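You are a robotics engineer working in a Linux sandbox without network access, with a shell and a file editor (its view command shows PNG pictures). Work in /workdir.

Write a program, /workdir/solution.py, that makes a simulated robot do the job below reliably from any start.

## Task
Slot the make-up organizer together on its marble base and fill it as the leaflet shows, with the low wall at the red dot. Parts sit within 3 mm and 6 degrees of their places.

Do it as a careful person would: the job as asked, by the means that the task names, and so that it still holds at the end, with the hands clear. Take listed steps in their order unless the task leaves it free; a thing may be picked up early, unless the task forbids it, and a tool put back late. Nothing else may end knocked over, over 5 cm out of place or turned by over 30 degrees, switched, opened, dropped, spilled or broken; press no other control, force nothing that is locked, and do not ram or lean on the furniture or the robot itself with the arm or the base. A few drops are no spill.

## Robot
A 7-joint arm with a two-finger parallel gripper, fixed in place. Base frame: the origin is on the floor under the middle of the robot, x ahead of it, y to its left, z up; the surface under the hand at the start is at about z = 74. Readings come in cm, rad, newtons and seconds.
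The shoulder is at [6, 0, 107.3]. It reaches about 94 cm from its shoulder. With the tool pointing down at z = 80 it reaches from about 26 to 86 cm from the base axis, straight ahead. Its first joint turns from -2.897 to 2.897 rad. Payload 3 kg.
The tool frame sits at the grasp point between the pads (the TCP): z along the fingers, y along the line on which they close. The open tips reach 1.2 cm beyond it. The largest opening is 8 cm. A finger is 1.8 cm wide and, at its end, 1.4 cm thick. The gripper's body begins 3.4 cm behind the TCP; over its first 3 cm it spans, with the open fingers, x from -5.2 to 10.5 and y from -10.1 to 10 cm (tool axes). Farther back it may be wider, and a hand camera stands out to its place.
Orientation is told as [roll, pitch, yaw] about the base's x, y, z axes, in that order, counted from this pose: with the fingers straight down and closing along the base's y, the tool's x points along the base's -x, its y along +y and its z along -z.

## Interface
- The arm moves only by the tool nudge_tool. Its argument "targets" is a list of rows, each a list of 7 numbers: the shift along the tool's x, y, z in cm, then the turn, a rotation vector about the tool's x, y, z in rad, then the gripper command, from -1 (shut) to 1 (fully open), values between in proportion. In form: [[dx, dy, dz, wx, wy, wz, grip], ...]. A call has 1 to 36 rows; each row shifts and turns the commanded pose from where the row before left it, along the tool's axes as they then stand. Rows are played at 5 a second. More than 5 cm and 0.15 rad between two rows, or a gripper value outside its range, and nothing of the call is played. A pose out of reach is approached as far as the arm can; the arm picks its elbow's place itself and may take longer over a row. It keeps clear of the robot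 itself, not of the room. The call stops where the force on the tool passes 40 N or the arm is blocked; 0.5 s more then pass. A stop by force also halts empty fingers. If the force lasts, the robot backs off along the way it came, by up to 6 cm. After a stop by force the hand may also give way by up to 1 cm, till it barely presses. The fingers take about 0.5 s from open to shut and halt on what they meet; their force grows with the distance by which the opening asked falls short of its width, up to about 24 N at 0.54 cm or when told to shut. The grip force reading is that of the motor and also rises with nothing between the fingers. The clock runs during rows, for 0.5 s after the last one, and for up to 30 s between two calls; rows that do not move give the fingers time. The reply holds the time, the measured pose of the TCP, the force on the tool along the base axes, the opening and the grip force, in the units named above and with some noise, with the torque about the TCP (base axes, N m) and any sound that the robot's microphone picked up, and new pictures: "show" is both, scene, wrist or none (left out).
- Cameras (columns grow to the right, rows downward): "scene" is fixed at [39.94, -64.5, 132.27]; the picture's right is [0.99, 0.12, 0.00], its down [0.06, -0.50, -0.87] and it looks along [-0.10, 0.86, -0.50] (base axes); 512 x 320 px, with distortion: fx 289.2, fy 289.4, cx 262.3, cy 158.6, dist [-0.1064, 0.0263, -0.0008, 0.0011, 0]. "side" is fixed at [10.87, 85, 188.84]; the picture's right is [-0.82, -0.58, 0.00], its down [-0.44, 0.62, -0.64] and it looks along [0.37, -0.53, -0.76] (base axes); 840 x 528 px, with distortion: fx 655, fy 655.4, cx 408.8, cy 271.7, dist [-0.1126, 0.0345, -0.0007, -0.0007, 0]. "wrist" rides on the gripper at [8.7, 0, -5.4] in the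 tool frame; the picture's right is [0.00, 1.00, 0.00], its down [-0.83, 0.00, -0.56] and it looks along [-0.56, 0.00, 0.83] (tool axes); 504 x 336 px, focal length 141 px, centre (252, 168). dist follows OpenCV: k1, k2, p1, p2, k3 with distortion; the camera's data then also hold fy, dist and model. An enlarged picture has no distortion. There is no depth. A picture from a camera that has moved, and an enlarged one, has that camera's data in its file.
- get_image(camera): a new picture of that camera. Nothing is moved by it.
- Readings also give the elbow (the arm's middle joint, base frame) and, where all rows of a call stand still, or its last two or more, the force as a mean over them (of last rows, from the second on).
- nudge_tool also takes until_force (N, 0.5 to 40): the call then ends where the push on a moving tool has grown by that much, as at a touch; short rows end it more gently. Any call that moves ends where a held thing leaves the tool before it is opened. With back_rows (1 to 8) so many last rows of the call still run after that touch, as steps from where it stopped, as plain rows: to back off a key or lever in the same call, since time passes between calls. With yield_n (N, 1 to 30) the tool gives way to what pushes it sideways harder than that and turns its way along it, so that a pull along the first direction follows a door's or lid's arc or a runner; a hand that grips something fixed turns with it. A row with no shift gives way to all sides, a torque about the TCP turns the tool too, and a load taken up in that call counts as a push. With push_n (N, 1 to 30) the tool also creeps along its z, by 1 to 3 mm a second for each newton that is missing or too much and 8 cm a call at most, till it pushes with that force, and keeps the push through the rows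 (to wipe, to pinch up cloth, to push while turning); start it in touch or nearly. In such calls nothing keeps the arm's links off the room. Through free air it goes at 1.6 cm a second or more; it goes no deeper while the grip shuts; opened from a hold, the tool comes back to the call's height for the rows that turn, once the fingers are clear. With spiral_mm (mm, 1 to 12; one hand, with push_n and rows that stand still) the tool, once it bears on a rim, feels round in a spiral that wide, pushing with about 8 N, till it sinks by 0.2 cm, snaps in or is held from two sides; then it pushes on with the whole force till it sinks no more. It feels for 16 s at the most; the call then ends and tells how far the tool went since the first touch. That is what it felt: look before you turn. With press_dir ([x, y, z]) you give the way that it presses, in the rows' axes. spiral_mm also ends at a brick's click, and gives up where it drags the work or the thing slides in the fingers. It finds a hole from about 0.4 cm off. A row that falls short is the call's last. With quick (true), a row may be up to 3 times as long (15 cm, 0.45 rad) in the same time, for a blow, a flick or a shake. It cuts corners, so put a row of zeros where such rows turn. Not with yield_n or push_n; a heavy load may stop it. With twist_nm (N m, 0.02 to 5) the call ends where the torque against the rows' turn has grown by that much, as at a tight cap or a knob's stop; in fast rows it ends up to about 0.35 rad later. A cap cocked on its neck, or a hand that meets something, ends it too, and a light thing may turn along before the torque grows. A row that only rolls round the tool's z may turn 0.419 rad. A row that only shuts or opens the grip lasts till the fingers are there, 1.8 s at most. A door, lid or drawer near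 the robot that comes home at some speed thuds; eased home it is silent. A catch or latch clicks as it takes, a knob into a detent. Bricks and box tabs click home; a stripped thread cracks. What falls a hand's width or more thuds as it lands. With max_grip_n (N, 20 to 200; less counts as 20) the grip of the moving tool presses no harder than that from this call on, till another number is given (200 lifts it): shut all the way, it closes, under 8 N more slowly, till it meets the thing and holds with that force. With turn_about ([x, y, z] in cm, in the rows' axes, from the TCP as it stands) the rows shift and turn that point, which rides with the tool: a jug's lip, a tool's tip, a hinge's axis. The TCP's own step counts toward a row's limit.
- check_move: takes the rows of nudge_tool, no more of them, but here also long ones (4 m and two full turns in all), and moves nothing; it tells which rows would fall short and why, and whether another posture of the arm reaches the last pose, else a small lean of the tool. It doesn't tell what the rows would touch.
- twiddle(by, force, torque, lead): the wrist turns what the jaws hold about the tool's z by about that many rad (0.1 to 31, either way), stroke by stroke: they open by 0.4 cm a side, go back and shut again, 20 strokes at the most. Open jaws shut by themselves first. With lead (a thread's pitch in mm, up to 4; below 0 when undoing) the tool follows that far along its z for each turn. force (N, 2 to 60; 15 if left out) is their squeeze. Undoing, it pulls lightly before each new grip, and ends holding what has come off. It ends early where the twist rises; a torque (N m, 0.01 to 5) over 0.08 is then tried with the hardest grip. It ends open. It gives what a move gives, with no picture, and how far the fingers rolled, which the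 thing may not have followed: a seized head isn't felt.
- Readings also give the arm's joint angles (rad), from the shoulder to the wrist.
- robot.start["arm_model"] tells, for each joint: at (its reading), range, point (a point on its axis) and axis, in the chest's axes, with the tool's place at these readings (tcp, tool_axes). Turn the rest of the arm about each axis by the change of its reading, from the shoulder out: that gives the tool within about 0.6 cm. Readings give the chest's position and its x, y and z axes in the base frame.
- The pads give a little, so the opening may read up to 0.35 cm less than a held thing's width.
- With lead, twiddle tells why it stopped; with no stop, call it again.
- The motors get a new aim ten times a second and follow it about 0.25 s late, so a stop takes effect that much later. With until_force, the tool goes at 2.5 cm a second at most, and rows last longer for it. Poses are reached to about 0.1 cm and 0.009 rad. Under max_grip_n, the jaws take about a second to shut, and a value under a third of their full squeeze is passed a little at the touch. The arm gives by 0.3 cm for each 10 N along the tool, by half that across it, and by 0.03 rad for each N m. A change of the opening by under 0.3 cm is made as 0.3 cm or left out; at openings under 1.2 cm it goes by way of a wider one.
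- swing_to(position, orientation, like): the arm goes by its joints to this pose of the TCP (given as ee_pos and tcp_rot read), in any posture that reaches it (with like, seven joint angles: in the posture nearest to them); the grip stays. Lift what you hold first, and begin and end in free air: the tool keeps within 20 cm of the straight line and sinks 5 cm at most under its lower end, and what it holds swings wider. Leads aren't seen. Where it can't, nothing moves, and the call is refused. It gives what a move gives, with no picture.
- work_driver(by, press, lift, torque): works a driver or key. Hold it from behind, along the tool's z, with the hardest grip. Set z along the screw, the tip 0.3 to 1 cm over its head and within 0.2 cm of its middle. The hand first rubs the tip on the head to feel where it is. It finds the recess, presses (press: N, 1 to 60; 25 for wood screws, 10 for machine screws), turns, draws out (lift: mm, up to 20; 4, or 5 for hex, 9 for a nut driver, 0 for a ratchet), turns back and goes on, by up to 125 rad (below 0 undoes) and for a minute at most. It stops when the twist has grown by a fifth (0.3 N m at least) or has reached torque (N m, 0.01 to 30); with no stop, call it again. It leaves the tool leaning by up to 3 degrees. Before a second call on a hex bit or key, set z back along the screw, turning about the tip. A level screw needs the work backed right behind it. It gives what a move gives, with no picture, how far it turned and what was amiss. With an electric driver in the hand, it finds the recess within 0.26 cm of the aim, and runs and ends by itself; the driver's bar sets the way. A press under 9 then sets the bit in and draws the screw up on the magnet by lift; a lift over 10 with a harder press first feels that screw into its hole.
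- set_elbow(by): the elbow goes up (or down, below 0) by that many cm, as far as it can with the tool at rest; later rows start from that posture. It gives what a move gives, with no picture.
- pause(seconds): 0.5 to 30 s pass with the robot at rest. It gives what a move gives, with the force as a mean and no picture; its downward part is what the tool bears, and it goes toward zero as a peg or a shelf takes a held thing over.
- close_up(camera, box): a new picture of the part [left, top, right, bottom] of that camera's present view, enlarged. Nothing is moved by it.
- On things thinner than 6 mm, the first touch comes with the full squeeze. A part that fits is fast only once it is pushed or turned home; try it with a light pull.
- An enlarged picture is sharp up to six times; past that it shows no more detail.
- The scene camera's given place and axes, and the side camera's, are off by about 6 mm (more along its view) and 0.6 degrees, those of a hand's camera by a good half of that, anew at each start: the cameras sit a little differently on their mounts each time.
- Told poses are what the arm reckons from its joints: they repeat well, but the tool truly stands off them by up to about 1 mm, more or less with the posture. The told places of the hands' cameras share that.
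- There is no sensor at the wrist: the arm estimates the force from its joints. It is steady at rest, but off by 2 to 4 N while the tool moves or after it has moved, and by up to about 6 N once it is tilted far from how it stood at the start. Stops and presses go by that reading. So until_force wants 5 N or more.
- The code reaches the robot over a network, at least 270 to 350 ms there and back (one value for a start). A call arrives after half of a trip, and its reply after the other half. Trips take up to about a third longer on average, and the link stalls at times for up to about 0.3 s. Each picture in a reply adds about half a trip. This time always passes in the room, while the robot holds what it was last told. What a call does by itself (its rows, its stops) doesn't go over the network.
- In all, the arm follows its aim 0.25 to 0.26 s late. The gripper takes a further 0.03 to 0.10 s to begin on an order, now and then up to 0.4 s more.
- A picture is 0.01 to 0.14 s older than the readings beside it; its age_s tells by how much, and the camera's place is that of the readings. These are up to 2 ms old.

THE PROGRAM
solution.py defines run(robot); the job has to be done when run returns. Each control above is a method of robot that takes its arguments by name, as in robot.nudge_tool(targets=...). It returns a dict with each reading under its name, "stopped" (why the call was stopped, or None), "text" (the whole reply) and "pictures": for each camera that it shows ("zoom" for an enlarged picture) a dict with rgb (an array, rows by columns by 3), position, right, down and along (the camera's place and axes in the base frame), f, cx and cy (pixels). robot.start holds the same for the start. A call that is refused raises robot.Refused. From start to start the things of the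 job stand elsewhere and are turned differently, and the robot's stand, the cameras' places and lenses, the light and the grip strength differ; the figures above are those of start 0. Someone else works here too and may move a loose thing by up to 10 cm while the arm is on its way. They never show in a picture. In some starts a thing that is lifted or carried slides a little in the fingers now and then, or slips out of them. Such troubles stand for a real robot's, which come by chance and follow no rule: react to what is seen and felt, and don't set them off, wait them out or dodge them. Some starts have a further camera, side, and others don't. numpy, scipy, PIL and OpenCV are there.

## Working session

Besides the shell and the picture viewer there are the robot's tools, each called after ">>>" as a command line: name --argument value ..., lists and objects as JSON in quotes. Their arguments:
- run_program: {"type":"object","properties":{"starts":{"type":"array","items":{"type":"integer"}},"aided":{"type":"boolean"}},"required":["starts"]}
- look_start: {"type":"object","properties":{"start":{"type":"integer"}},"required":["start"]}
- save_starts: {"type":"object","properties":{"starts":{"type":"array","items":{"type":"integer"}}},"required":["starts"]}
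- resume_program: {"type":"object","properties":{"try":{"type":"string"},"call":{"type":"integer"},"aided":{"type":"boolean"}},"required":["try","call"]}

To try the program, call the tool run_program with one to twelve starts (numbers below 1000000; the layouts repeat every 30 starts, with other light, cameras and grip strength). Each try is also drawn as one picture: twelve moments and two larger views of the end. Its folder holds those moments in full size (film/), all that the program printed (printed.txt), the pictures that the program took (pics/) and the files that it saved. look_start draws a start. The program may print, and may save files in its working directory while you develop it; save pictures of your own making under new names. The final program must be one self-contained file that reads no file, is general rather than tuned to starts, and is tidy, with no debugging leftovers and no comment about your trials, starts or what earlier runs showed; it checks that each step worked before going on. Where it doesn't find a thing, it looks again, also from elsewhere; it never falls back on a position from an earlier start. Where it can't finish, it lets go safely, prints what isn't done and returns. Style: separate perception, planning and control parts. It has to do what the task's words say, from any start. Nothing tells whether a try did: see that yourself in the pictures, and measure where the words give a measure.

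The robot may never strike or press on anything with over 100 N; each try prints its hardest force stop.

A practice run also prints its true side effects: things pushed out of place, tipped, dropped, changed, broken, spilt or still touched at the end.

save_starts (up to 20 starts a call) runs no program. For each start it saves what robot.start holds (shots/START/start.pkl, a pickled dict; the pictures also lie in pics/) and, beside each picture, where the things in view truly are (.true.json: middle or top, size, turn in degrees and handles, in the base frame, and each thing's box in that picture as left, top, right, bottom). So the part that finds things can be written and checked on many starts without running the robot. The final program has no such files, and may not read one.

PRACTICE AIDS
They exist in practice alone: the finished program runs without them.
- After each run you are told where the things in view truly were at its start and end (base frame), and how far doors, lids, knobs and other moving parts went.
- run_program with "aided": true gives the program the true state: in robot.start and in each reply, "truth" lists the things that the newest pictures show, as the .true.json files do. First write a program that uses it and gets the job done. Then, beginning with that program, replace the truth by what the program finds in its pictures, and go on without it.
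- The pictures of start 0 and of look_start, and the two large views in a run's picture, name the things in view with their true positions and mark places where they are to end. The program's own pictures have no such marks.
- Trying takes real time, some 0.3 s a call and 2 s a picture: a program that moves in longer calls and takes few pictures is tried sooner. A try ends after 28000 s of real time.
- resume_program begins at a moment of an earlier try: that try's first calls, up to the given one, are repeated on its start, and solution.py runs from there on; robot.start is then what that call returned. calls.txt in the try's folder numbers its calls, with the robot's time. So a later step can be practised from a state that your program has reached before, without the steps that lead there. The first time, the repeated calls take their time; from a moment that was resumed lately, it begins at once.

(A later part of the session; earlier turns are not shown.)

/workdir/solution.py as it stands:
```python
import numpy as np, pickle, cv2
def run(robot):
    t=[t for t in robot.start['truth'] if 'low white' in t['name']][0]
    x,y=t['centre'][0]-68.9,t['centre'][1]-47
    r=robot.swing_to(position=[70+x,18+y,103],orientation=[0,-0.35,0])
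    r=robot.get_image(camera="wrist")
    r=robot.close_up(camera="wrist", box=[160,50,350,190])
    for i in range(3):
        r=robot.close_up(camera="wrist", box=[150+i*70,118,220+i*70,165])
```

View /workdir/pics/leaflets.png

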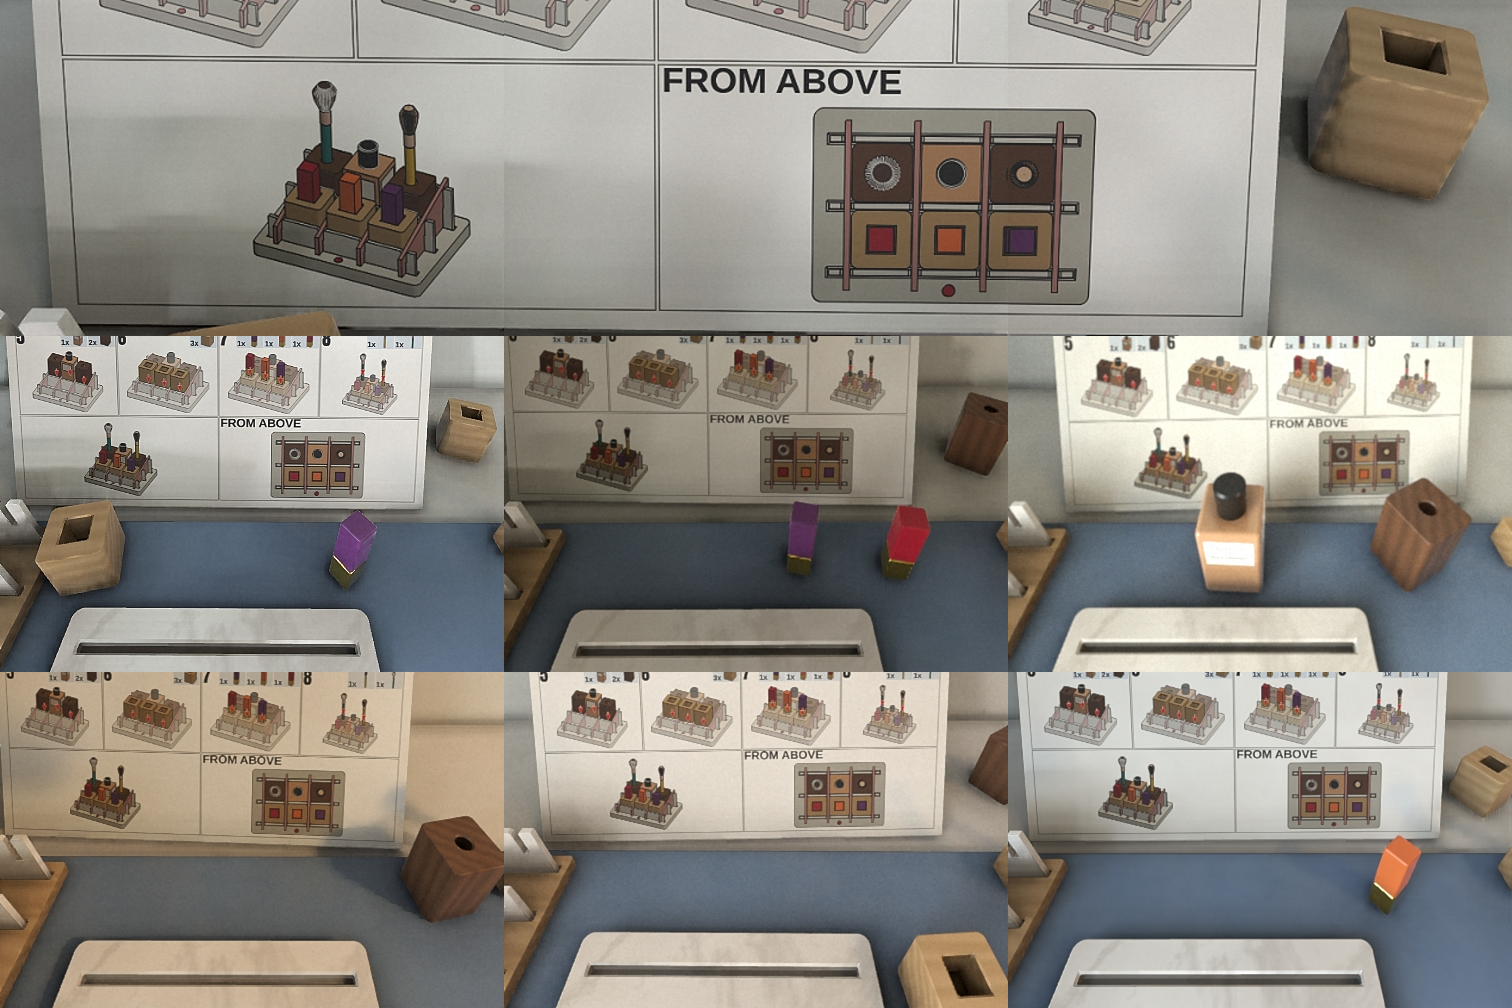

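```bash
cd /workdir; python3 - <<'E'
import json,pickle,numpy as np,cv2
from scipy.spatial.transform import Rotation as Ro
R0=np.diag([-1.,1,-1])
wr=[]
for s in range(30):
    st=pickle.load(open(f'shots/{s}/start.pkl','rb'))
    w=st['pictures']['wrist']
    R=Ro.from_euler('xyz',st['tcp_rot']).as_matrix()@R0
    p=R.T@(w['position']-st['ee_pos'])
    th={}
    for c in st['pictures']:
        for t in json.load(open(f'shots/{s}/pics/000_{c}.true.json'))['things']: th[(t['name'],tuple(t['centre']))]=t
    low=[t for t in th.values() if 'low' in t['name']][0]['centre']
    odd=[(t['name'].split()[1][:4],t['tilt'],round(np.hypot(*t['centre'][:2]))) for t in th.values() if t['tilt']>0]
    far=[round(np.hypot(*t['centre'][:2])) for t in th.values() if np.hypot(*t['centre'][:2])>84 and 'wall' not in t['name']]
    print(s,st['ee_pos'],st['chest position'][2],p.round(1),(R.T@w['along']).round(2),w['f'],w['rgb'].shape[:2],'dist' in w,low[:2],odd,far)
    wr.append(cv2.resize(w['rgb'],(336,224),interpolation=cv2.INTER_AREA)[...,::-1])
cv2.imwrite('pics/wrists.png',np.vstack([np.hstack(wr[i*5:i*5+5]) for i in range(6)]))
E
```

```text
0 [44.47, -3.68, 110.59] 107.28 [ 8.6  0.  -5.3] [-0.56  0.    0.83] 141.4 (336, 504) False [68.9, 47.0] [] [91, 92]
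1 [47.63, -9.04, 102.27] 107.31 [ 8.7  0.  -5.3] [-0.56  0.    0.83] 141.4 (336, 504) False [68.9, 27.0] [('lips', 9, 60)] [93]
2 [38.13, 40.94, 106.88] 107.29 [ 8.7  0.1 -5.3] [-0.56 -0.    0.83] 141.4 (336, 504) False [73.9, 42.0] [('purp', 90, 49)] [89]
3 [39.97, 0.78, 109.04] 107.29 [ 8.7  0.1 -5.3] [-0.56 -0.    0.83] 141.4 (336, 504) False [73.9, 47.0] [('oran', 90, 51)] []
4 [44.89, -15.65, 103.2] 107.31 [ 8.7  0.1 -5.3] [-0.56  0.    0.83] 141.4 (336, 504) False [68.9, 32.0] [('foun', 10, 56), ('oran', 90, 51)] [93]
5 [54.47, -1.42, 106.03] 107.29 [ 8.6 -0.1 -5.3] [-0.56 -0.    0.83] 141.4 (336, 504) False [68.9, 47.0] [('brus', 8, 79), ('foun', 90, 58)] [88]
6 [45.67, 31.68, 102.4] 107.3 [ 8.7 -0.  -5.3] [-0.56 -0.    0.83] 141.4 (336, 504) False [73.9, 32.0] [('foun', 90, 93), ('lips', 14, 53)] [93, 94]
7 [45.24, -4.06, 103.63] 107.3 [ 8.7  0.  -5.3] [-0.56  0.    0.83] 141.4 (336, 504) False [68.9, 37.0] [('lips', 10, 64)] [90, 93]
8 [40.11, 27.27, 109.53] 107.32 [ 8.7  0.1 -5.3] [-0.56 -0.    0.83] 141.4 (336, 504) False [68.9, 32.0] [] []
9 [37.46, 14.45, 105.07] 107.31 [ 8.7  0.1 -5.3] [-0.56 -0.    0.83] 141.4 (336, 504) False [73.9, 42.0] [('foun', 90, 48)] [93]
10 [46.53, -13.82, 102.87] 107.31 [ 8.7  0.  -5.3] [-0.56 -0.    0.83] 141.4 (336, 504) False [73.9, 32.0] [('brus', 21, 89)] [89, 95]
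11 [47.67, 21.4, 101.79] 107.3 [ 8.7  0.1 -5.3] [-0.56 -0.    0.83] 141.4 (336, 504) False [68.9, 32.0] [('brus', 12, 84)] [92]
12 [39.6, -7.07, 104.18] 107.3 [ 8.6 -0.  -5.3] [-0.56 -0.    0.83] 141.4 (336, 504) False [68.9, 32.0] [('brus', 15, 50), ('lips', 13, 56)] [89]
13 [49.92, -9.93, 107.32] 107.3 [ 8.7 -0.1 -5.3] [-0.56 -0.    0.83] 141.4 (336, 504) False [68.9, 32.0] [('foun', 90, 67)] [92]
14 [44.86, -14.65, 107.21] 107.31 [ 8.6 -0.  -5.3] [-0.56  0.    0.83] 141.4 (336, 504) False [73.9, 32.0] [('brus', 14, 59), ('foun', 90, 50)] [95]
15 [40.49, 26.79, 109.21] 107.31 [ 8.6  0.1 -5.3] [-0.56 -0.    0.83] 141.4 (336, 504) False [68.9, 42.0] [('lips', 10, 48), ('red', 90, 56), ('purp', 90, 49)] [88]
16 [38.9, 13.23, 105.58] 107.31 [ 8.7 -0.  -5.3] [-0.56 -0.    0.83] 141.4 (336, 504) False [73.9, 32.0] [] [87, 91]
17 [39.31, 28.08, 107.1] 107.29 [ 8.7  0.  -5.3] [-0.56  0.    0.83] 141.4 (336, 504) False [68.9, 47.0] [] [90]
18 [45.59, 6.22, 108.62] 107.3 [ 8.7 -0.  -5.3] [-0.56 -0.    0.83] 141.4 (336, 504) False [68.9, 37.0] [('brus', 11, 51), ('foun', 11, 46)] [84]
19 [45.17, -5.42, 105.33] 107.3 [ 8.7 -0.  -5.3] [-0.56  0.    0.83] 141.4 (336, 504) False [68.9, 37.0] [('oran', 90, 45), ('purp', 90, 43)] [90]
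20 [47.86, -17.75, 106.27] 107.3 [ 8.7  0.1 -5.3] [-0.56  0.    0.83] 141.4 (336, 504) False [73.9, 32.0] [] [93, 87]
21 [50.14, 10.55, 101.69] 107.29 [ 8.6 -0.  -5.3] [-0.56  0.    0.83] 141.4 (336, 504) False [68.9, 37.0] [('lips', 11, 59)] [90]
22 [47.78, 8.54, 105.86] 107.3 [ 8.6 -0.1 -5.3] [-0.56 -0.    0.83] 141.4 (336, 504) False [68.9, 37.0] [] [93]
23 [41.85, -8.09, 107.03] 107.34 [ 8.6 -0.1 -5.3] [-0.56 -0.    0.83] 141.4 (336, 504) False [68.9, 47.0] [('brus', 10, 50), ('lips', 14, 55)] [93]
24 [38.05, 21.61, 109.27] 107.31 [ 8.7 -0.  -5.3] [-0.56 -0.    0.83] 141.4 (336, 504) False [68.9, 37.0] [('lips', 10, 47)] [88]
25 [42.7, 23.07, 101.82] 107.3 [ 8.7  0.  -5.3] [-0.56 -0.    0.83] 141.4 (336, 504) False [68.9, 47.0] [('lips', 10, 49), ('oran', 90, 44)] [94]
26 [35.7, -33.84, 103.02] 107.3 [ 8.7 -0.1 -5.3] [-0.56  0.    0.83] 141.4 (336, 504) False [68.9, 32.0] [('brus', 11, 61), ('foun', 12, 82)] [86]
27 [41.71, 31.15, 107.16] 107.28 [ 8.6 -0.  -5.3] [-0.56  0.    0.83] 141.4 (336, 504) False [73.9, 42.0] [('brus', 12, 55)] [90, 92]
28 [43.31, 22.08, 107.72] 107.3 [ 8.5 -0.1 -5.1] [-0.56 -0.    0.83] 141.4 (336, 504) False [68.9, 27.0] [('lips', 10, 91)] [93, 91]
29 [38.7, 23.05, 110.83] 107.3 [ 8.7  0.1 -5.3] [-0.56  0.    0.83] 141.4 (336, 504) False [68.9, 47.0] [] []
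```

View /workdir/pics/wrists.png

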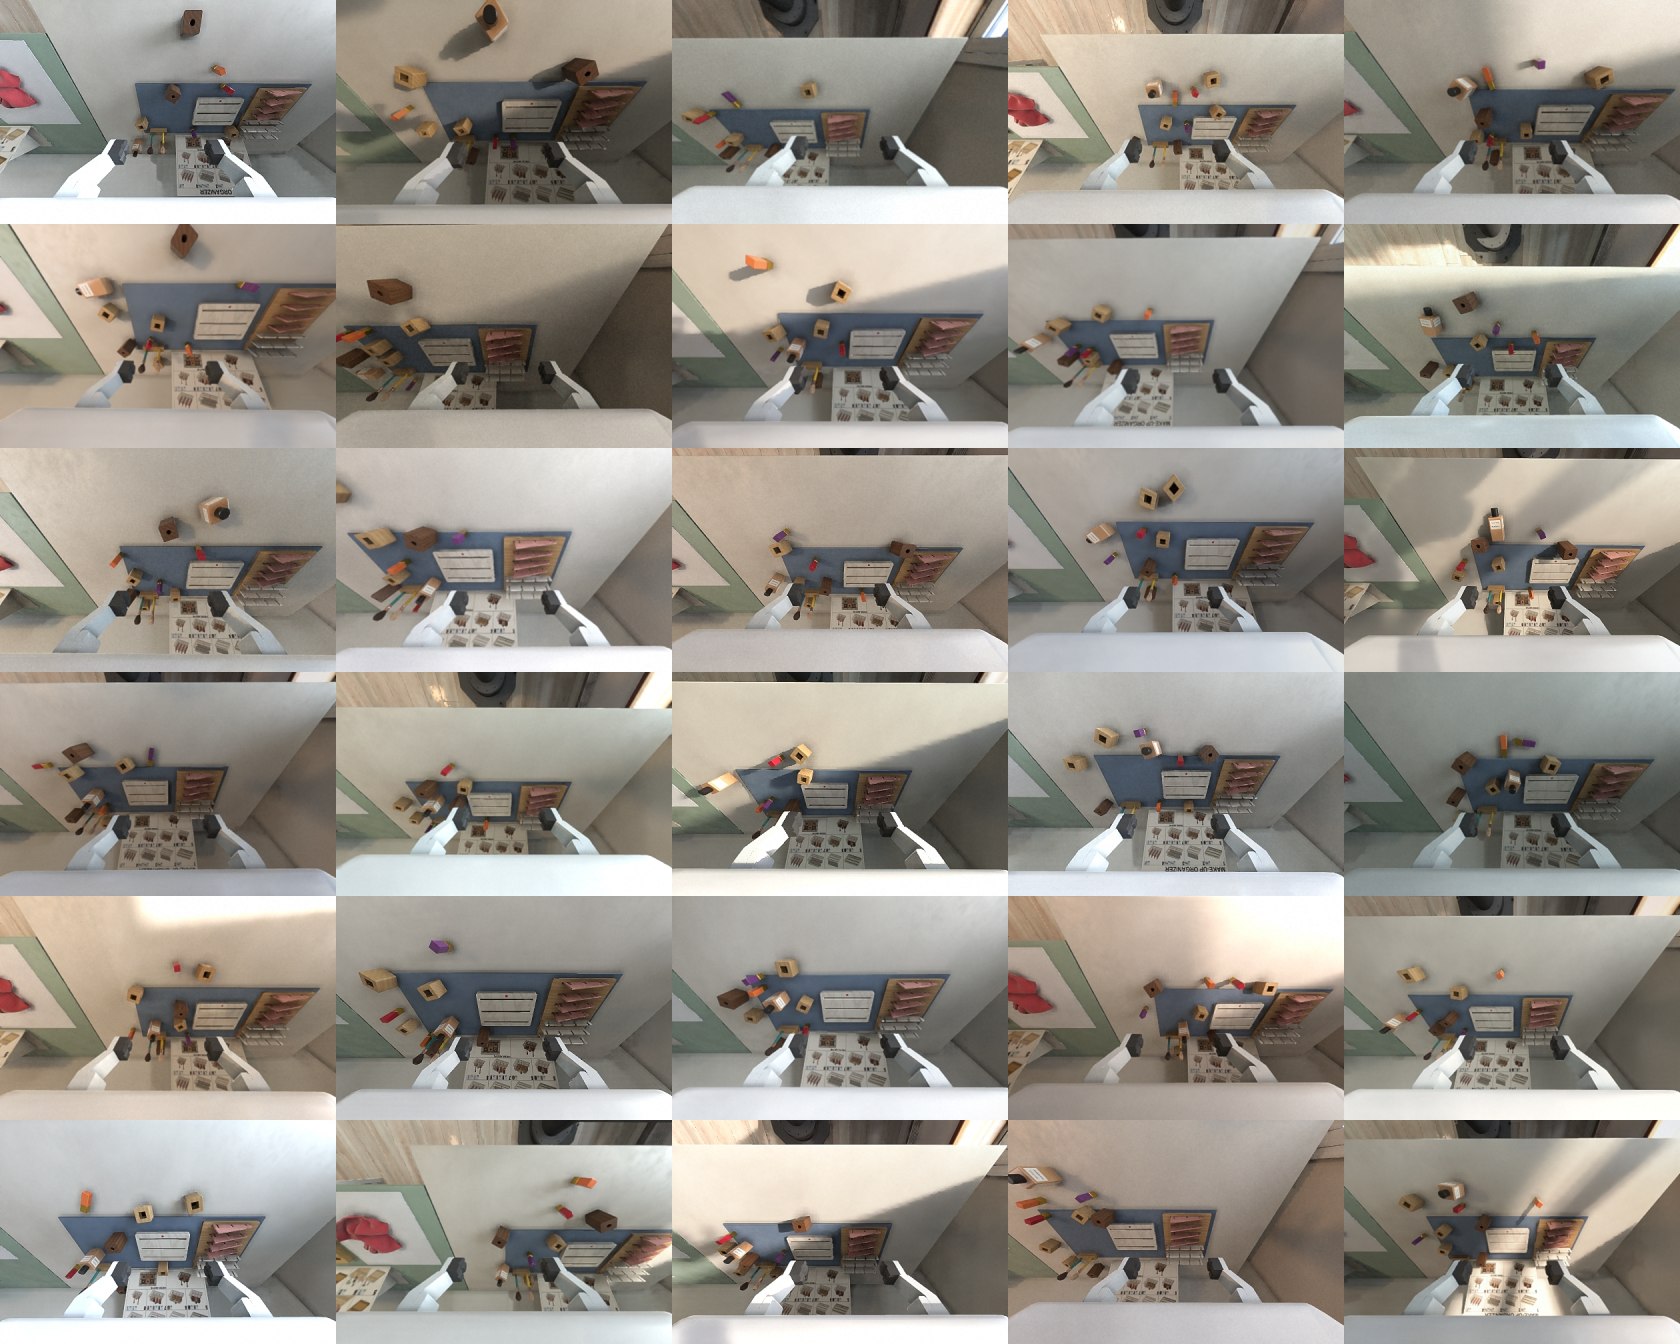

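```bash
mkdir -p /workdir/dev; cd /workdir; cat > dev/basic.py <<'E'
import numpy as np, pickle, cv2, time, os
from scipy.spatial.transform import Rotation as Ro
R0=np.diag([-1.,1,-1])
def rot(e): return Ro.from_euler('xyz',e).as_matrix()@R0
class A:
    def __init__(s,robot):
        s.r=robot; s.last=robot.start; s.g=1.0; s.pics=[]
    def pose(s): return np.array(s.last['ee_pos']), rot(s.last['tcp_rot'])
    def move(s,p,e,step=4.5,ang=0.14,hold=0,**k):
        R1=rot(e) if len(np.ravel(e))==3 else e
        p0,Ra=s.pose(); p=np.array(p,float)
        w=Ro.from_matrix(Ra.T@R1).as_rotvec()
        n=int(max(1,np.ceil(np.linalg.norm(p-p0)/step),np.ceil(np.linalg.norm(w)/ang)))
        rows=[]
        for i in range(n):
            Ri=Ra@Ro.from_rotvec(w*i/n).as_matrix()
            rows.append([*map(float,Ri.T@(p-p0)/n),*map(float,w/n),s.g])
        rows+= [[0,0,0,0,0,0,s.g]]*hold
        for i in range(0,len(rows),36):
            s.last=s.r.nudge_tool(targets=rows[i:i+36],**k)
        return s.last
    def grip(s,g,**k):
        s.g=g; s.last=s.r.nudge_tool(targets=[[0,0,0,0,0,0,g]],**k); return s.last
    def zoom(s,tag,pts,cam='wrist',ref=None):
        if cam=='wrist':
            p,R=s.pose(); c=p+R@[8.7,0,-5.32]; M=R@np.array([[0,1,0],[-.8283,0,-.5602],[-.5602,0,.8283]]).T; f,cx,cy=141.4,252,168; W,H=504,336
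        else:
            q=s.r.start['pictures'][cam]; c=q['position']; M=np.array([q['right'],q['down'],q['along']]).T; f,cx,cy=q['f'],q['cx'],q['cy']; H,W=q['rgb'].shape[:2]
        X=(np.array(pts,float)-c)@M; uv=X[:,:2]/X[:,2:]*f+[cx,cy]
        b=[int(max(0,uv[:,0].min())),int(max(0,uv[:,1].min())),int(min(W,uv[:,0].max())),int(min(H,uv[:,1].max()))]
        r=s.r.close_up(camera=cam,box=b); z=dict(r['pictures']['zoom']); z.update(tag=tag,cam=cam,ee=s.last['ee_pos'],rot=s.last['tcp_rot'],q=s.last['joint angles'],opening=s.last['opening'],box=b); s.pics.append(z); return r
    def save(s): pickle.dump(s.pics,open('data.pkl','wb'))
def boxpts(c,sz): return [np.array(c)+np.array(sz)/2*[i,j,k] for i in(-1,1) for j in(-1,1) for k in(-1,1)]
def lookfrom(target,dist,e,ray=(-0.2,0,1)):
    R=rot(e); d=np.array(ray)/np.linalg.norm(ray)
    return np.array(target)-R@d*dist-R@[8.7,0,-5.32]
E
cat dev/basic.py > solution.py; cat >> solution.py <<'E'
def run(robot):
    a=A(robot); print(os.getcwd(), os.path.exists('/workdir/dev/basic.py'))
    def rep(t): print(t,a.last['clock'],a.last['ee_pos'],a.last['tcp_rot'],a.last['force'],a.last['stopped'],a.last['joint angles'])
    for e in ([0,0,0],[0,0,1.57]):
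        a.move([42,-25,100],e); rep('m')
        a.zoom('grip',boxpts([40,-25,109],[26,14,22]),'scene')
        a.zoom('grip',boxpts([40,-25,109],[26,26,22]),'side')
    for i in range(3):
        a.last=robot.nudge_tool(targets=[[0,0,0,0,0,0,1]]); rep('zero')
    B=[62,19,76.5]
    for e,d in (([0,0,0],28),([0,0,1.2],26),([0,0,-1.2],26),([0,-0.5,0],26),([0.4,0,0],26),([-0.4,0.2,0],26),([0,0,0],20)):
        p=lookfrom(B,d,e); a.move(p,e); rep(('b',p.round(2),e))
        r=a.zoom('base',boxpts(B,[18,24,2]))
    print(r['text'],r.keys())
    B=[65,47,77.5]
    for e,d in (([0,0,0],30),([0,0,1.2],28),([0,0,-1.2],28),([0,-0.6,0],28)):
        p=lookfrom(B,d,e); a.move(p,e); rep(('r',p.round(2),e))
        a.zoom('rack',boxpts([73,47,78],[10,21,7]))
        a.zoom('rack',boxpts([58,47,78],[15,16,7]))
    B=[77,-9,82]
    for e,d in (([0,-0.3,0],30),([0,-0.8,0],28),([0.5,-0.5,0],28),([-0.5,-0.5,0],28)):
        p=lookfrom(B,d,e); a.move(p,e); rep(('s',p.round(2),e))
        a.zoom('brush',boxpts(B,[6,14,18]))
        a.zoom('bottle',boxpts([87.8,-22.6,79.6],[7,7,12]))
        a.zoom('pale',boxpts([70.0, -17.3, 77.5],[7,7,6]))
    a.zoom('fingers',[a.pose()[0]+a.pose()[1]@v for v in boxpts([0,0,0],[3,12,3])])
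    a.grip(-1); a.zoom('fingers',[a.pose()[0]+a.pose()[1]@v for v in boxpts([0,0,0],[3,4,3])]); print(a.last['text'])
    a.save()
E
```

```text
(no output)
```

>>> run_program --starts '[0]'

```text
start 0: the program ran to its end; ended at 72 s after 54 calls; force stops 0; side effects: none; picture: runs/006_start0/film.png
truly, at the start (base frame, cm): low white wall middle [68.9, 47.0, 77.0], turned -90.0 degrees; medium white wall middle [73.1, 47.0, 77.7], turned -90.0 degrees; tall white wall middle [77.3, 47.0, 78.4], turned -90.0 degrees; sloped pink wall middle [64.7, 47.0, 78.2], turned -90.0 degrees; sloped pink wall middle [60.5, 47.0, 78.2], turned -90.0 degrees; sloped pink wall middle [56.3, 47.0, 78.2], turned -90.0 degrees; sloped pink wall middle [52.1, 47.0, 78.2], turned -90.0 degrees; dark brush holder middle [30.7, 3.0, 77.7], turned 90.0 degrees; dark brush holder middle [52.0, -1.5, 78.5], turned -32.0 degrees; square foundation bottle middle [87.8, -22.6, 79.6], turned -171.0 degrees; pale lipstick holder middle [75.9, 32.7, 77.5], turned 101.0 degrees; pale lipstick holder middle [70.0, -17.3, 77.5], turned 106.0 degrees; pale lipstick holder middle [91.5, -6.9, 76.7], turned 68.0 degrees; square red lipstick middle [50.0, 20.4, 78.5], turned 156.0 degrees; square orange lipstick middle [43.1, 15.3, 77.7], turned -59.0 degrees; square purple lipstick middle [75.1, 10.7, 78.5], turned -143.0 degrees
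truly, at the end (base frame, cm): low white wall middle [68.9, 47.0, 77.0], turned -90.0 degrees; medium white wall middle [73.1, 47.0, 77.7], turned -90.0 degrees; tall white wall middle [77.3, 47.0, 78.4], turned -90.0 degrees; sloped pink wall middle [64.7, 47.0, 78.2], turned -90.0 degrees; sloped pink wall middle [60.5, 47.0, 78.2], turned -90.0 degrees; sloped pink wall middle [56.3, 47.0, 78.2], turned -90.0 degrees; sloped pink wall middle [52.1, 47.0, 78.2], turned -90.0 degrees; dark brush holder middle [30.7, 3.0, 77.7], turned 90.0 degrees; dark brush holder middle [52.0, -1.5, 78.5], turned -32.0 degrees; square foundation bottle middle [87.8, -22.6, 79.6], turned -171.0 degrees; pale lipstick holder middle [75.9, 32.7, 77.5], turned 101.0 degrees; pale lipstick holder middle [70.0, -17.3, 77.5], turned 106.0 degrees; pale lipstick holder middle [91.5, -6.9, 76.7], turned 68.0 degrees; square red lipstick middle [50.0, 20.4, 78.5], turned 156.0 degrees; square orange lipstick middle [43.1, 15.3, 77.7], turned -59.0 degrees; square purple lipstick middle [75.1, 10.7, 78.5], turned -143.0 degrees
rray([65.6 , 11.14, 95.08]), [0.4, 0, 0]) 29.4 [65.58, 11.19, 95.04] [0.402, 0.005, 0.007] [-0.5, 0.4, 1.2] None [0.073, 0.314, 0.03, 1.998, 0.522, 0.867, -0.255]
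('b', array([69.22, 26.86, 94.  ]), [-0.4, 0.2, 0]) 32.8 [69.36, 26.7, 93.89] [-0.403, 0.195, -0.005] [0.5, -0.7, -0.3] None [0.541, 0.822, -0.101, 1.148, -0.201, 1.527, 0.469]
('b', array([66.78, 19.  , 90.79]), [0, 0, 0]) 34.9 [66.78, 19.02, 90.83] [-0.002, 0.002, 0.002] [-0.2, -0.4, -0.9] None [0.332, 0.459, -0.031, 1.871, 0.017, 0.815, 0.291]
1.88 times; it has an f, cx and cy of its own dict_keys(['stopped', 'text', '1.88 times; it has an f, cx and cy of its own', 'pictures'])
('r', array([ 67.82,  47.  , 101.6 ]), [0, 0, 0]) 37.9 [67.91, 47.04, 101.66] [0.0, 0.004, 0.0] [-1.2, -0.3, 1.6] None [0.627, 0.892, 0.045, 0.848, -0.035, 1.403, 0.661]
('r', array([66.16, 49.99, 99.64]), [0, 0, 1.2]) 42.3 [66.19, 50.02, 99.64] [-0.002, -0.002, 1.194] [0.1, -1.0, -0.2] None [0.59, 0.93, 0.213, 0.848, -0.175, 1.375, -0.442]
('r', array([66.16, 44.01, 99.64]), [0, 0, -1.2]) 47.8 [66.18, 44.02, 99.71] [0.007, 0.005, -1.204] [-0.7, -0.2, -1.2] None [0.733, 0.709, -0.15, 1.223, 0.11, 1.21, 1.784]
('r', array([55.15, 47.  , 97.58]), [0, -0.6, 0]) 51.7 [55.09, 46.91, 97.55] [-0.006, -0.594, 0.016] [0.9, 2.2, 0.7] None [1.023, 0.372, -0.239, 1.957, -0.73, 0.51, 1.393]
('s', array([ 72.57,  -9.  , 105.85]), [0, -0.3, 0]) 56.4 [72.24, -9.09, 105.81] [0.003, -0.3, -0.004] [0.9, 2.1, -1.3] None [0.243, 0.255, -0.414, 1.883, 0.22, 0.737, -0.283]
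('s', array([63.36, -9.  , 99.72]), [0, -0.8, 0]) 60.3 [63.35, -8.99, 99.65] [-0.002, -0.803, -0.002] [1.4, 0.2, 1.7] None [0.016, 0.117, -0.038, 2.229, 1.997, 0.019, -2.009]
('s', array([ 70.5 , -19.61, 100.59]), [0.5, -0.5, 0]) 63.8 [70.57, -19.63, 100.61] [0.497, -0.494, 0.002] [-1.6, -0.5, 0.9] None [-0.26, 0.387, -0.185, 1.806, 0.93, 0.967, -1.114]
('s', array([ 70.5 ,   1.61, 100.59]), [-0.5, -0.5, 0]) 67.8 [70.51, 1.58, 100.62] [-0.503, -0.503, 0.0] [0.8, 0.6, 1.2] None [0.967, 0.37, -0.927, 2.084, -0.602, 0.494, 0.754]
clock: 71.3
ee_pos: [70.5, 1.63, 100.64]
tcp_rot: [-0.499, -0.501, 0.002]
force: [0.4, 0.7, -0.1]
mean force: [0.52, 0.73, -0.1]
wrist_torque: [-0.13, -0.11, -0.26]
opening: 0.0
gripper_force: 18.6
joint angles: [0.963, 0.367, -0.923, 2.084, -0.599, 0.492, 0.749]
elbow: [20.51, 9.41, 134.99]
joints allow a turn about the tool's z of: [2.443, -4.538]
chest position: [-0.01, 0.01, 107.28]
chest axes: [[1.0, 0.0, 0.0], [0.0, 1.0, 0.0], [0.0, 0.0, 1.0]]
```

```bash
cd /workdir; ls runs/006_start0; head -14 runs/006_start0/printed.txt | cut -c1-220; python3 - <<'E'
import pickle,cv2,numpy as np
D=pickle.load(open('runs/006_start0/data.pkl','rb'))
print([(i,d['tag'],d['rgb'].shape[:2],round(d['f'])) for i,d in enumerate(D)])
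ims=[cv2.resize(d['rgb'],(840,526),interpolation=cv2.INTER_CUBIC)[...,::-1] for d in D[:4]]
cv2.imwrite('pics/a.png',np.vstack([np.hstack(ims[:2]),np.hstack(ims[2:])]))
E
```

```text
calls.txt
data.pkl
film
film.png
pics
printed.txt
solution.py
/workdir/runs/006_start0 True
m 2.1 [42.01, -25.04, 100.04] [0.004, 0.002, -0.002] [-1.0, 0.7, 0.0] None [-0.25, -0.244, -0.356, 2.52, -0.11, 0.857, -0.524]
m 6.4 [42.06, -25.0, 100.04] [-0.002, 0.005, 1.576] [-1.8, 0.5, -0.1] None [-0.056, -0.272, -0.548, 2.524, -0.19, 0.857, -2.039]
zero 8.5 [42.04, -25.02, 100.04] [-0.002, 0.004, 1.572] [-1.8, 0.4, -0.1] None [-0.056, -0.271, -0.548, 2.524, -0.19, 0.857, -2.035]
zero 9.6 [42.04, -25.02, 100.04] [-0.002, 0.004, 1.572] [-1.9, 0.3, 0.0] None [-0.056, -0.271, -0.548, 2.524, -0.19, 0.857, -2.035]
zero 10.7 [42.04, -25.02, 100.04] [-0.002, 0.004, 1.572] [-1.7, 0.4, 0.0] None [-0.056, -0.271, -0.548, 2.524, -0.19, 0.857, -2.035]
('b', array([65.21, 19.  , 98.64]), [0, 0, 0]) 14.6 [65.13, 19.02, 98.53] [-0.003, -0.002, 0.006] [-0.4, 1.0, -0.4] None [0.309, 0.304, 0.003, 1.892, -0.005, 0.944, 0.309]
('b', array([63.3 , 22.36, 96.68]), [0, 0, 1.2]) 18.5 [63.42, 22.44, 96.75] [-0.004, 0.0, 1.195] [0.3, -0.8, 0.7] None [0.213, 0.318, 0.171, 1.927, -0.072, 0.901, -0.775]
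('b', array([63.3 , 15.64, 96.68]), [0, 0, -1.2]) 23.5 [63.22, 15.68, 96.72] [-0.002, 0.004, -1.198] [-1.7, 1.2, -1.0] None [0.391, 0.255, -0.129, 2.018, 0.045, 0.874, 1.433]
('b', array([55.49, 19.  , 95.93]), [0, -0.5, 0]) 26.8 [55.47, 18.93, 96.01] [0.0, -0.501, -0.002] [-1.7, 2.1, 1.5] None [0.435, 0.014, -0.134, 2.513, -0.819, 0.194, 1.077]
('b', array([65.6 , 11.14, 95.08]), [0.4, 0, 0]) 29.4 [65.58, 11.19, 95.04] [0.402, 0.005, 0.007] [-0.5, 0.4, 1.2] None [0.073, 0.314, 0.03, 1.998, 0.522, 0.867, -0.255]
('b', array([69.22, 26.86, 94.  ]), [-0.4, 0.2, 0]) 32.8 [69.36, 26.7, 93.89] [-0.403, 0.195, -0.005] [0.5, -0.7, -0.3] None [0.541, 0.822, -0.101, 1.148, -0.201, 1.527, 0.469]
('b', array([66.78, 19.  , 90.79]), [0, 0, 0]) 34.9 [66.78, 19.02, 90.83] [-0.002, 0.002, 0.002] [-0.2, -0.4, -0.9] None [0.332, 0.459, -0.031, 1.871, 0.017, 0.815, 0.291]
1.88 times; it has an f, cx and cy of its own dict_keys(['stopped', 'text', '1.88 times; it has an f, cx and cy of its own', 'pictures'])
[(0, 'grip', (320, 512), 510), (1, 'grip', (526, 840), 1610), (2, 'grip', (320, 512), 510), (3, 'grip', (526, 840), 1610), (4, 'base', (336, 504), 417), (5, 'base', (336, 504), 267), (6, 'base', (336, 504), 266), (7, 'base', (336, 504), 327), (8, 'base', (336, 504), 328), (9, 'base', (336, 504), 319), (10, 'base', (336, 504), 266), (11, 'rack', (336, 504), 625), (12, 'rack', (336, 504), 410), (13, 'rack', (336, 504), 332), (14, 'rack', (336, 504), 307), (15, 'rack', (336, 504), 337), (16, 'rack', (336, 504), 305), (17, 'rack', (336, 504), 654), (18, 'rack', (336, 504), 348), (19, 'brush', (336, 504), 609), (20, 'bottle', (336, 504), 950), (21, 'pale', (336, 504), 819), (22, 'brush', (336, 504), 432), (23, 'bottle', (336, 504), 848), (24, 'pale', (336, 504), 546), (25, 'brush', (336, 504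), 452), (26, 'bottle', (336, 504), 679), (27, 'pale', (336, 504), 540), (28, 'brush', (336, 504), 448), (29, 'bottle', (336, 504), 932), (30, 'pale', (336, 504), 679), (31, 'fingers', (336, 504), 303), (32, 'fingers', (336, 504), 689)]
```

View /workdir/pics/a.png

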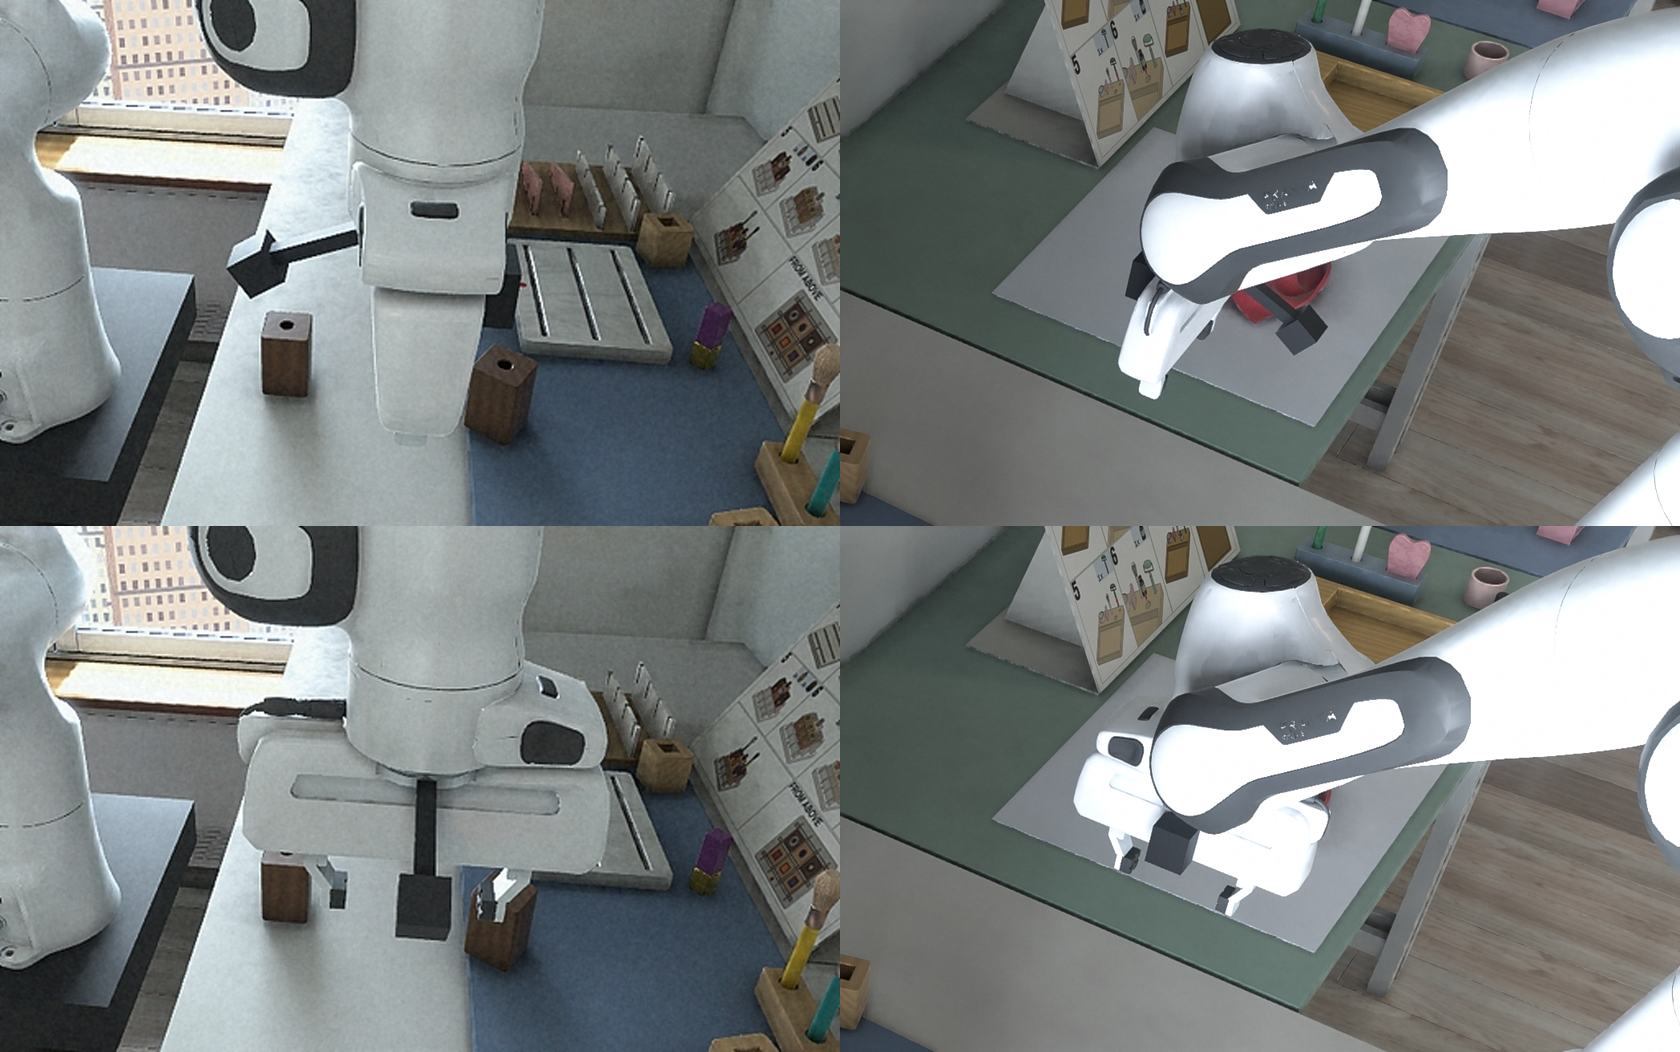

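```bash
cd /workdir; cat > dev/mont.py <<'E'
import cv2,numpy as np
def mont(ims,fn,cols=3,size=(504,336),rgb=True):
    ims=[cv2.resize(np.ascontiguousarray(i),size,interpolation=cv2.INTER_AREA) if i.shape[1::-1]!=size else i for i in ims]
    while len(ims)%cols: ims.append(np.zeros_like(ims[0]))
    m=np.vstack([np.hstack(ims[i:i+cols]) for i in range(0,len(ims),cols)])
    cv2.imwrite(fn,m[...,::-1] if rgb else m)
E
python3 - <<'E'
import pickle,sys; sys.path.insert(0,'dev')
from mont import mont
D=pickle.load(open('runs/006_start0/data.pkl','rb'))
mont([D[i]['rgb'] for i in (4,5,10,13,17,18,19,22,25,23,31,32)],'pics/a.png')
E
```

```text
(no output)
```

View /workdir/pics/a.png

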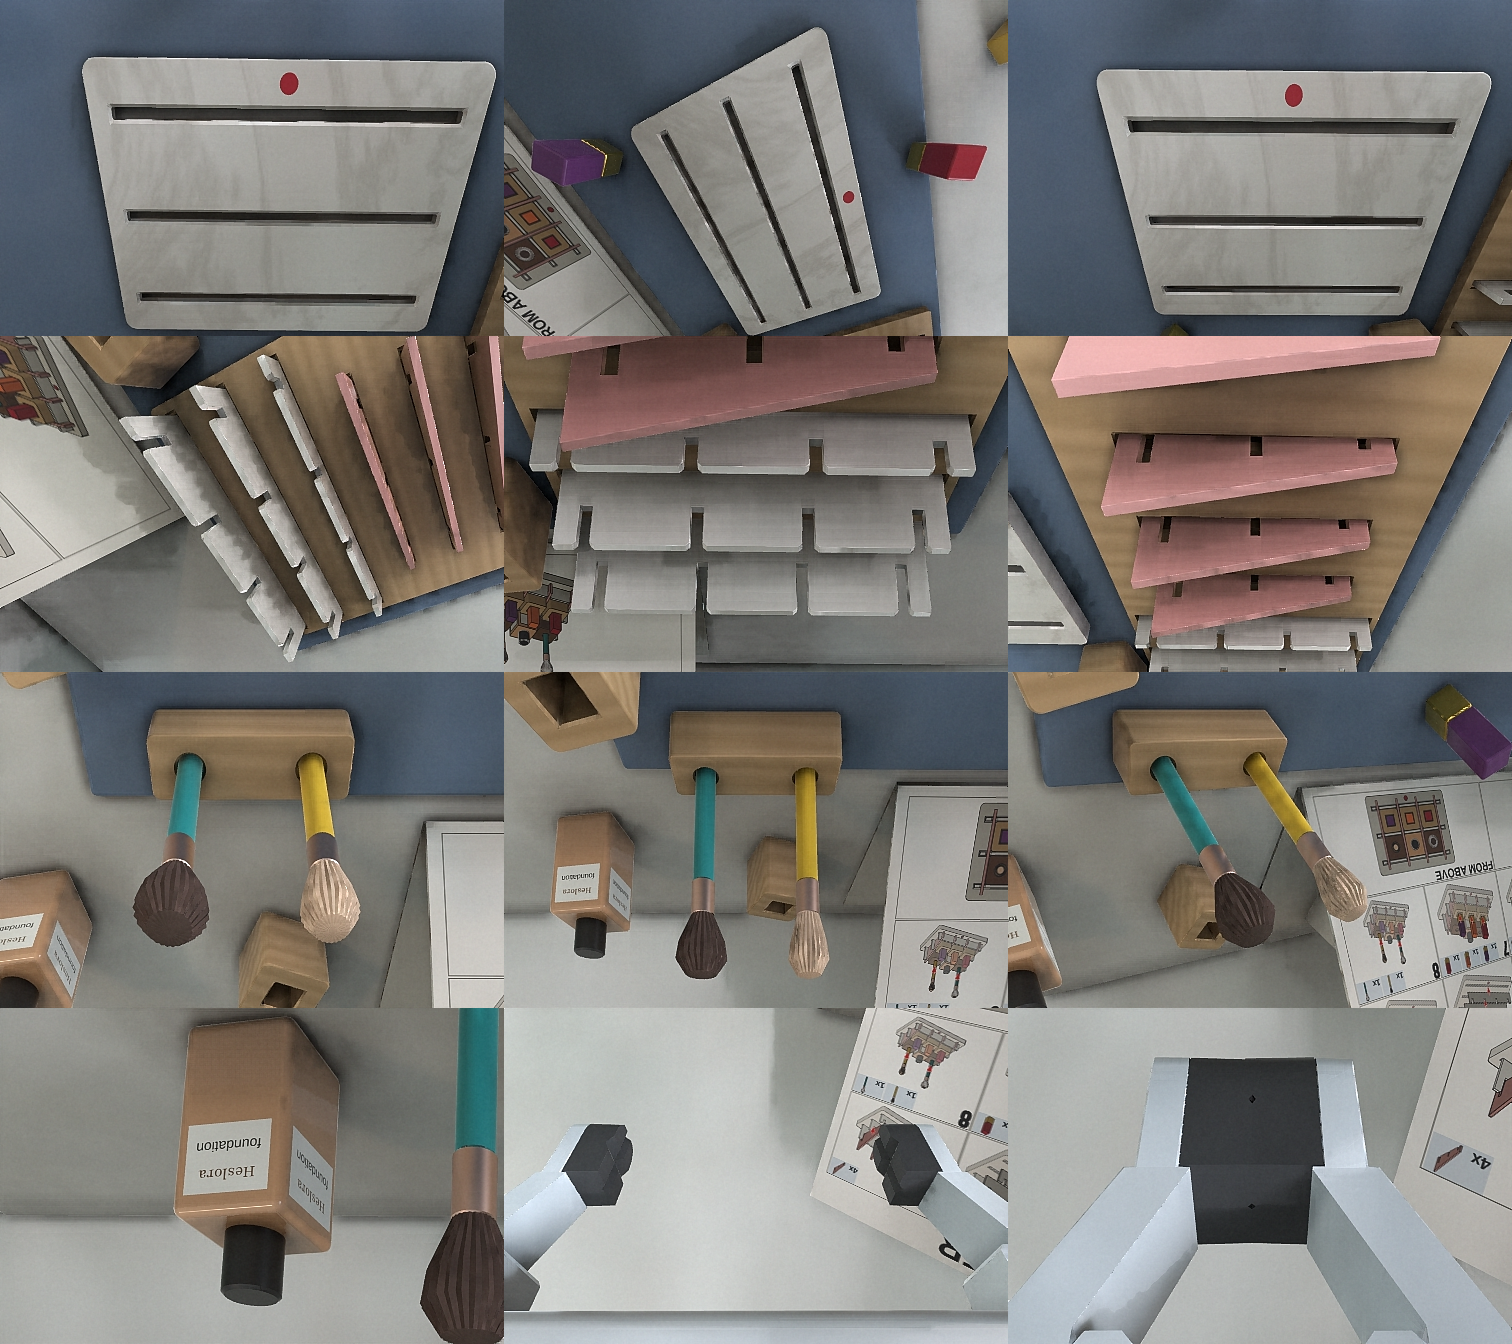

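```bash
cd /workdir; cat > dev/rect.py <<'E'
import cv2,numpy as np
def camM(d): return np.array([d['right'],d['down'],d['along']]).T
def rect(d,o,u,v,nu,nv,s=40,grid=True):
    a,b=np.meshgrid((np.arange(int(nu*s))+.5)/s,(np.arange(int(nv*s))+.5)/s)
    P=np.array(o)+a[...,None]*np.array(u)+b[...,None]*np.array(v)
    X=(P-d['position'])@camM(d)
    im=cv2.remap(d['rgb'],(X[...,0]/X[...,2]*d['f']+d['cx']-.5).astype('f4'),(X[...,1]/X[...,2]*d['f']+d['cy']-.5).astype('f4'),cv2.INTER_CUBIC)
    if grid:
        for i in range(int(nu)+1):
            for j in range(int(nv)+1): cv2.circle(im,(int(i*s),int(j*s)),2 if i%5==0 and j%5==0 else 1,(0,255,0),-1)
    return im
E
python3 - <<'E'
import pickle,sys,cv2,numpy as np; sys.path.insert(0,'dev')
from rect import *
D=pickle.load(open('runs/006_start0/data.pkl','rb'))
ims=[rect(D[i],[72,31,76.6],[0,-1,0],[-1,0,0],25,20,30) for i in (10,5,6,7)]
cv2.imwrite('pics/a.png',np.vstack([np.hstack(ims[:2]),np.hstack(ims[2:])])[...,::-1])
E
```

```text
(no output)
```

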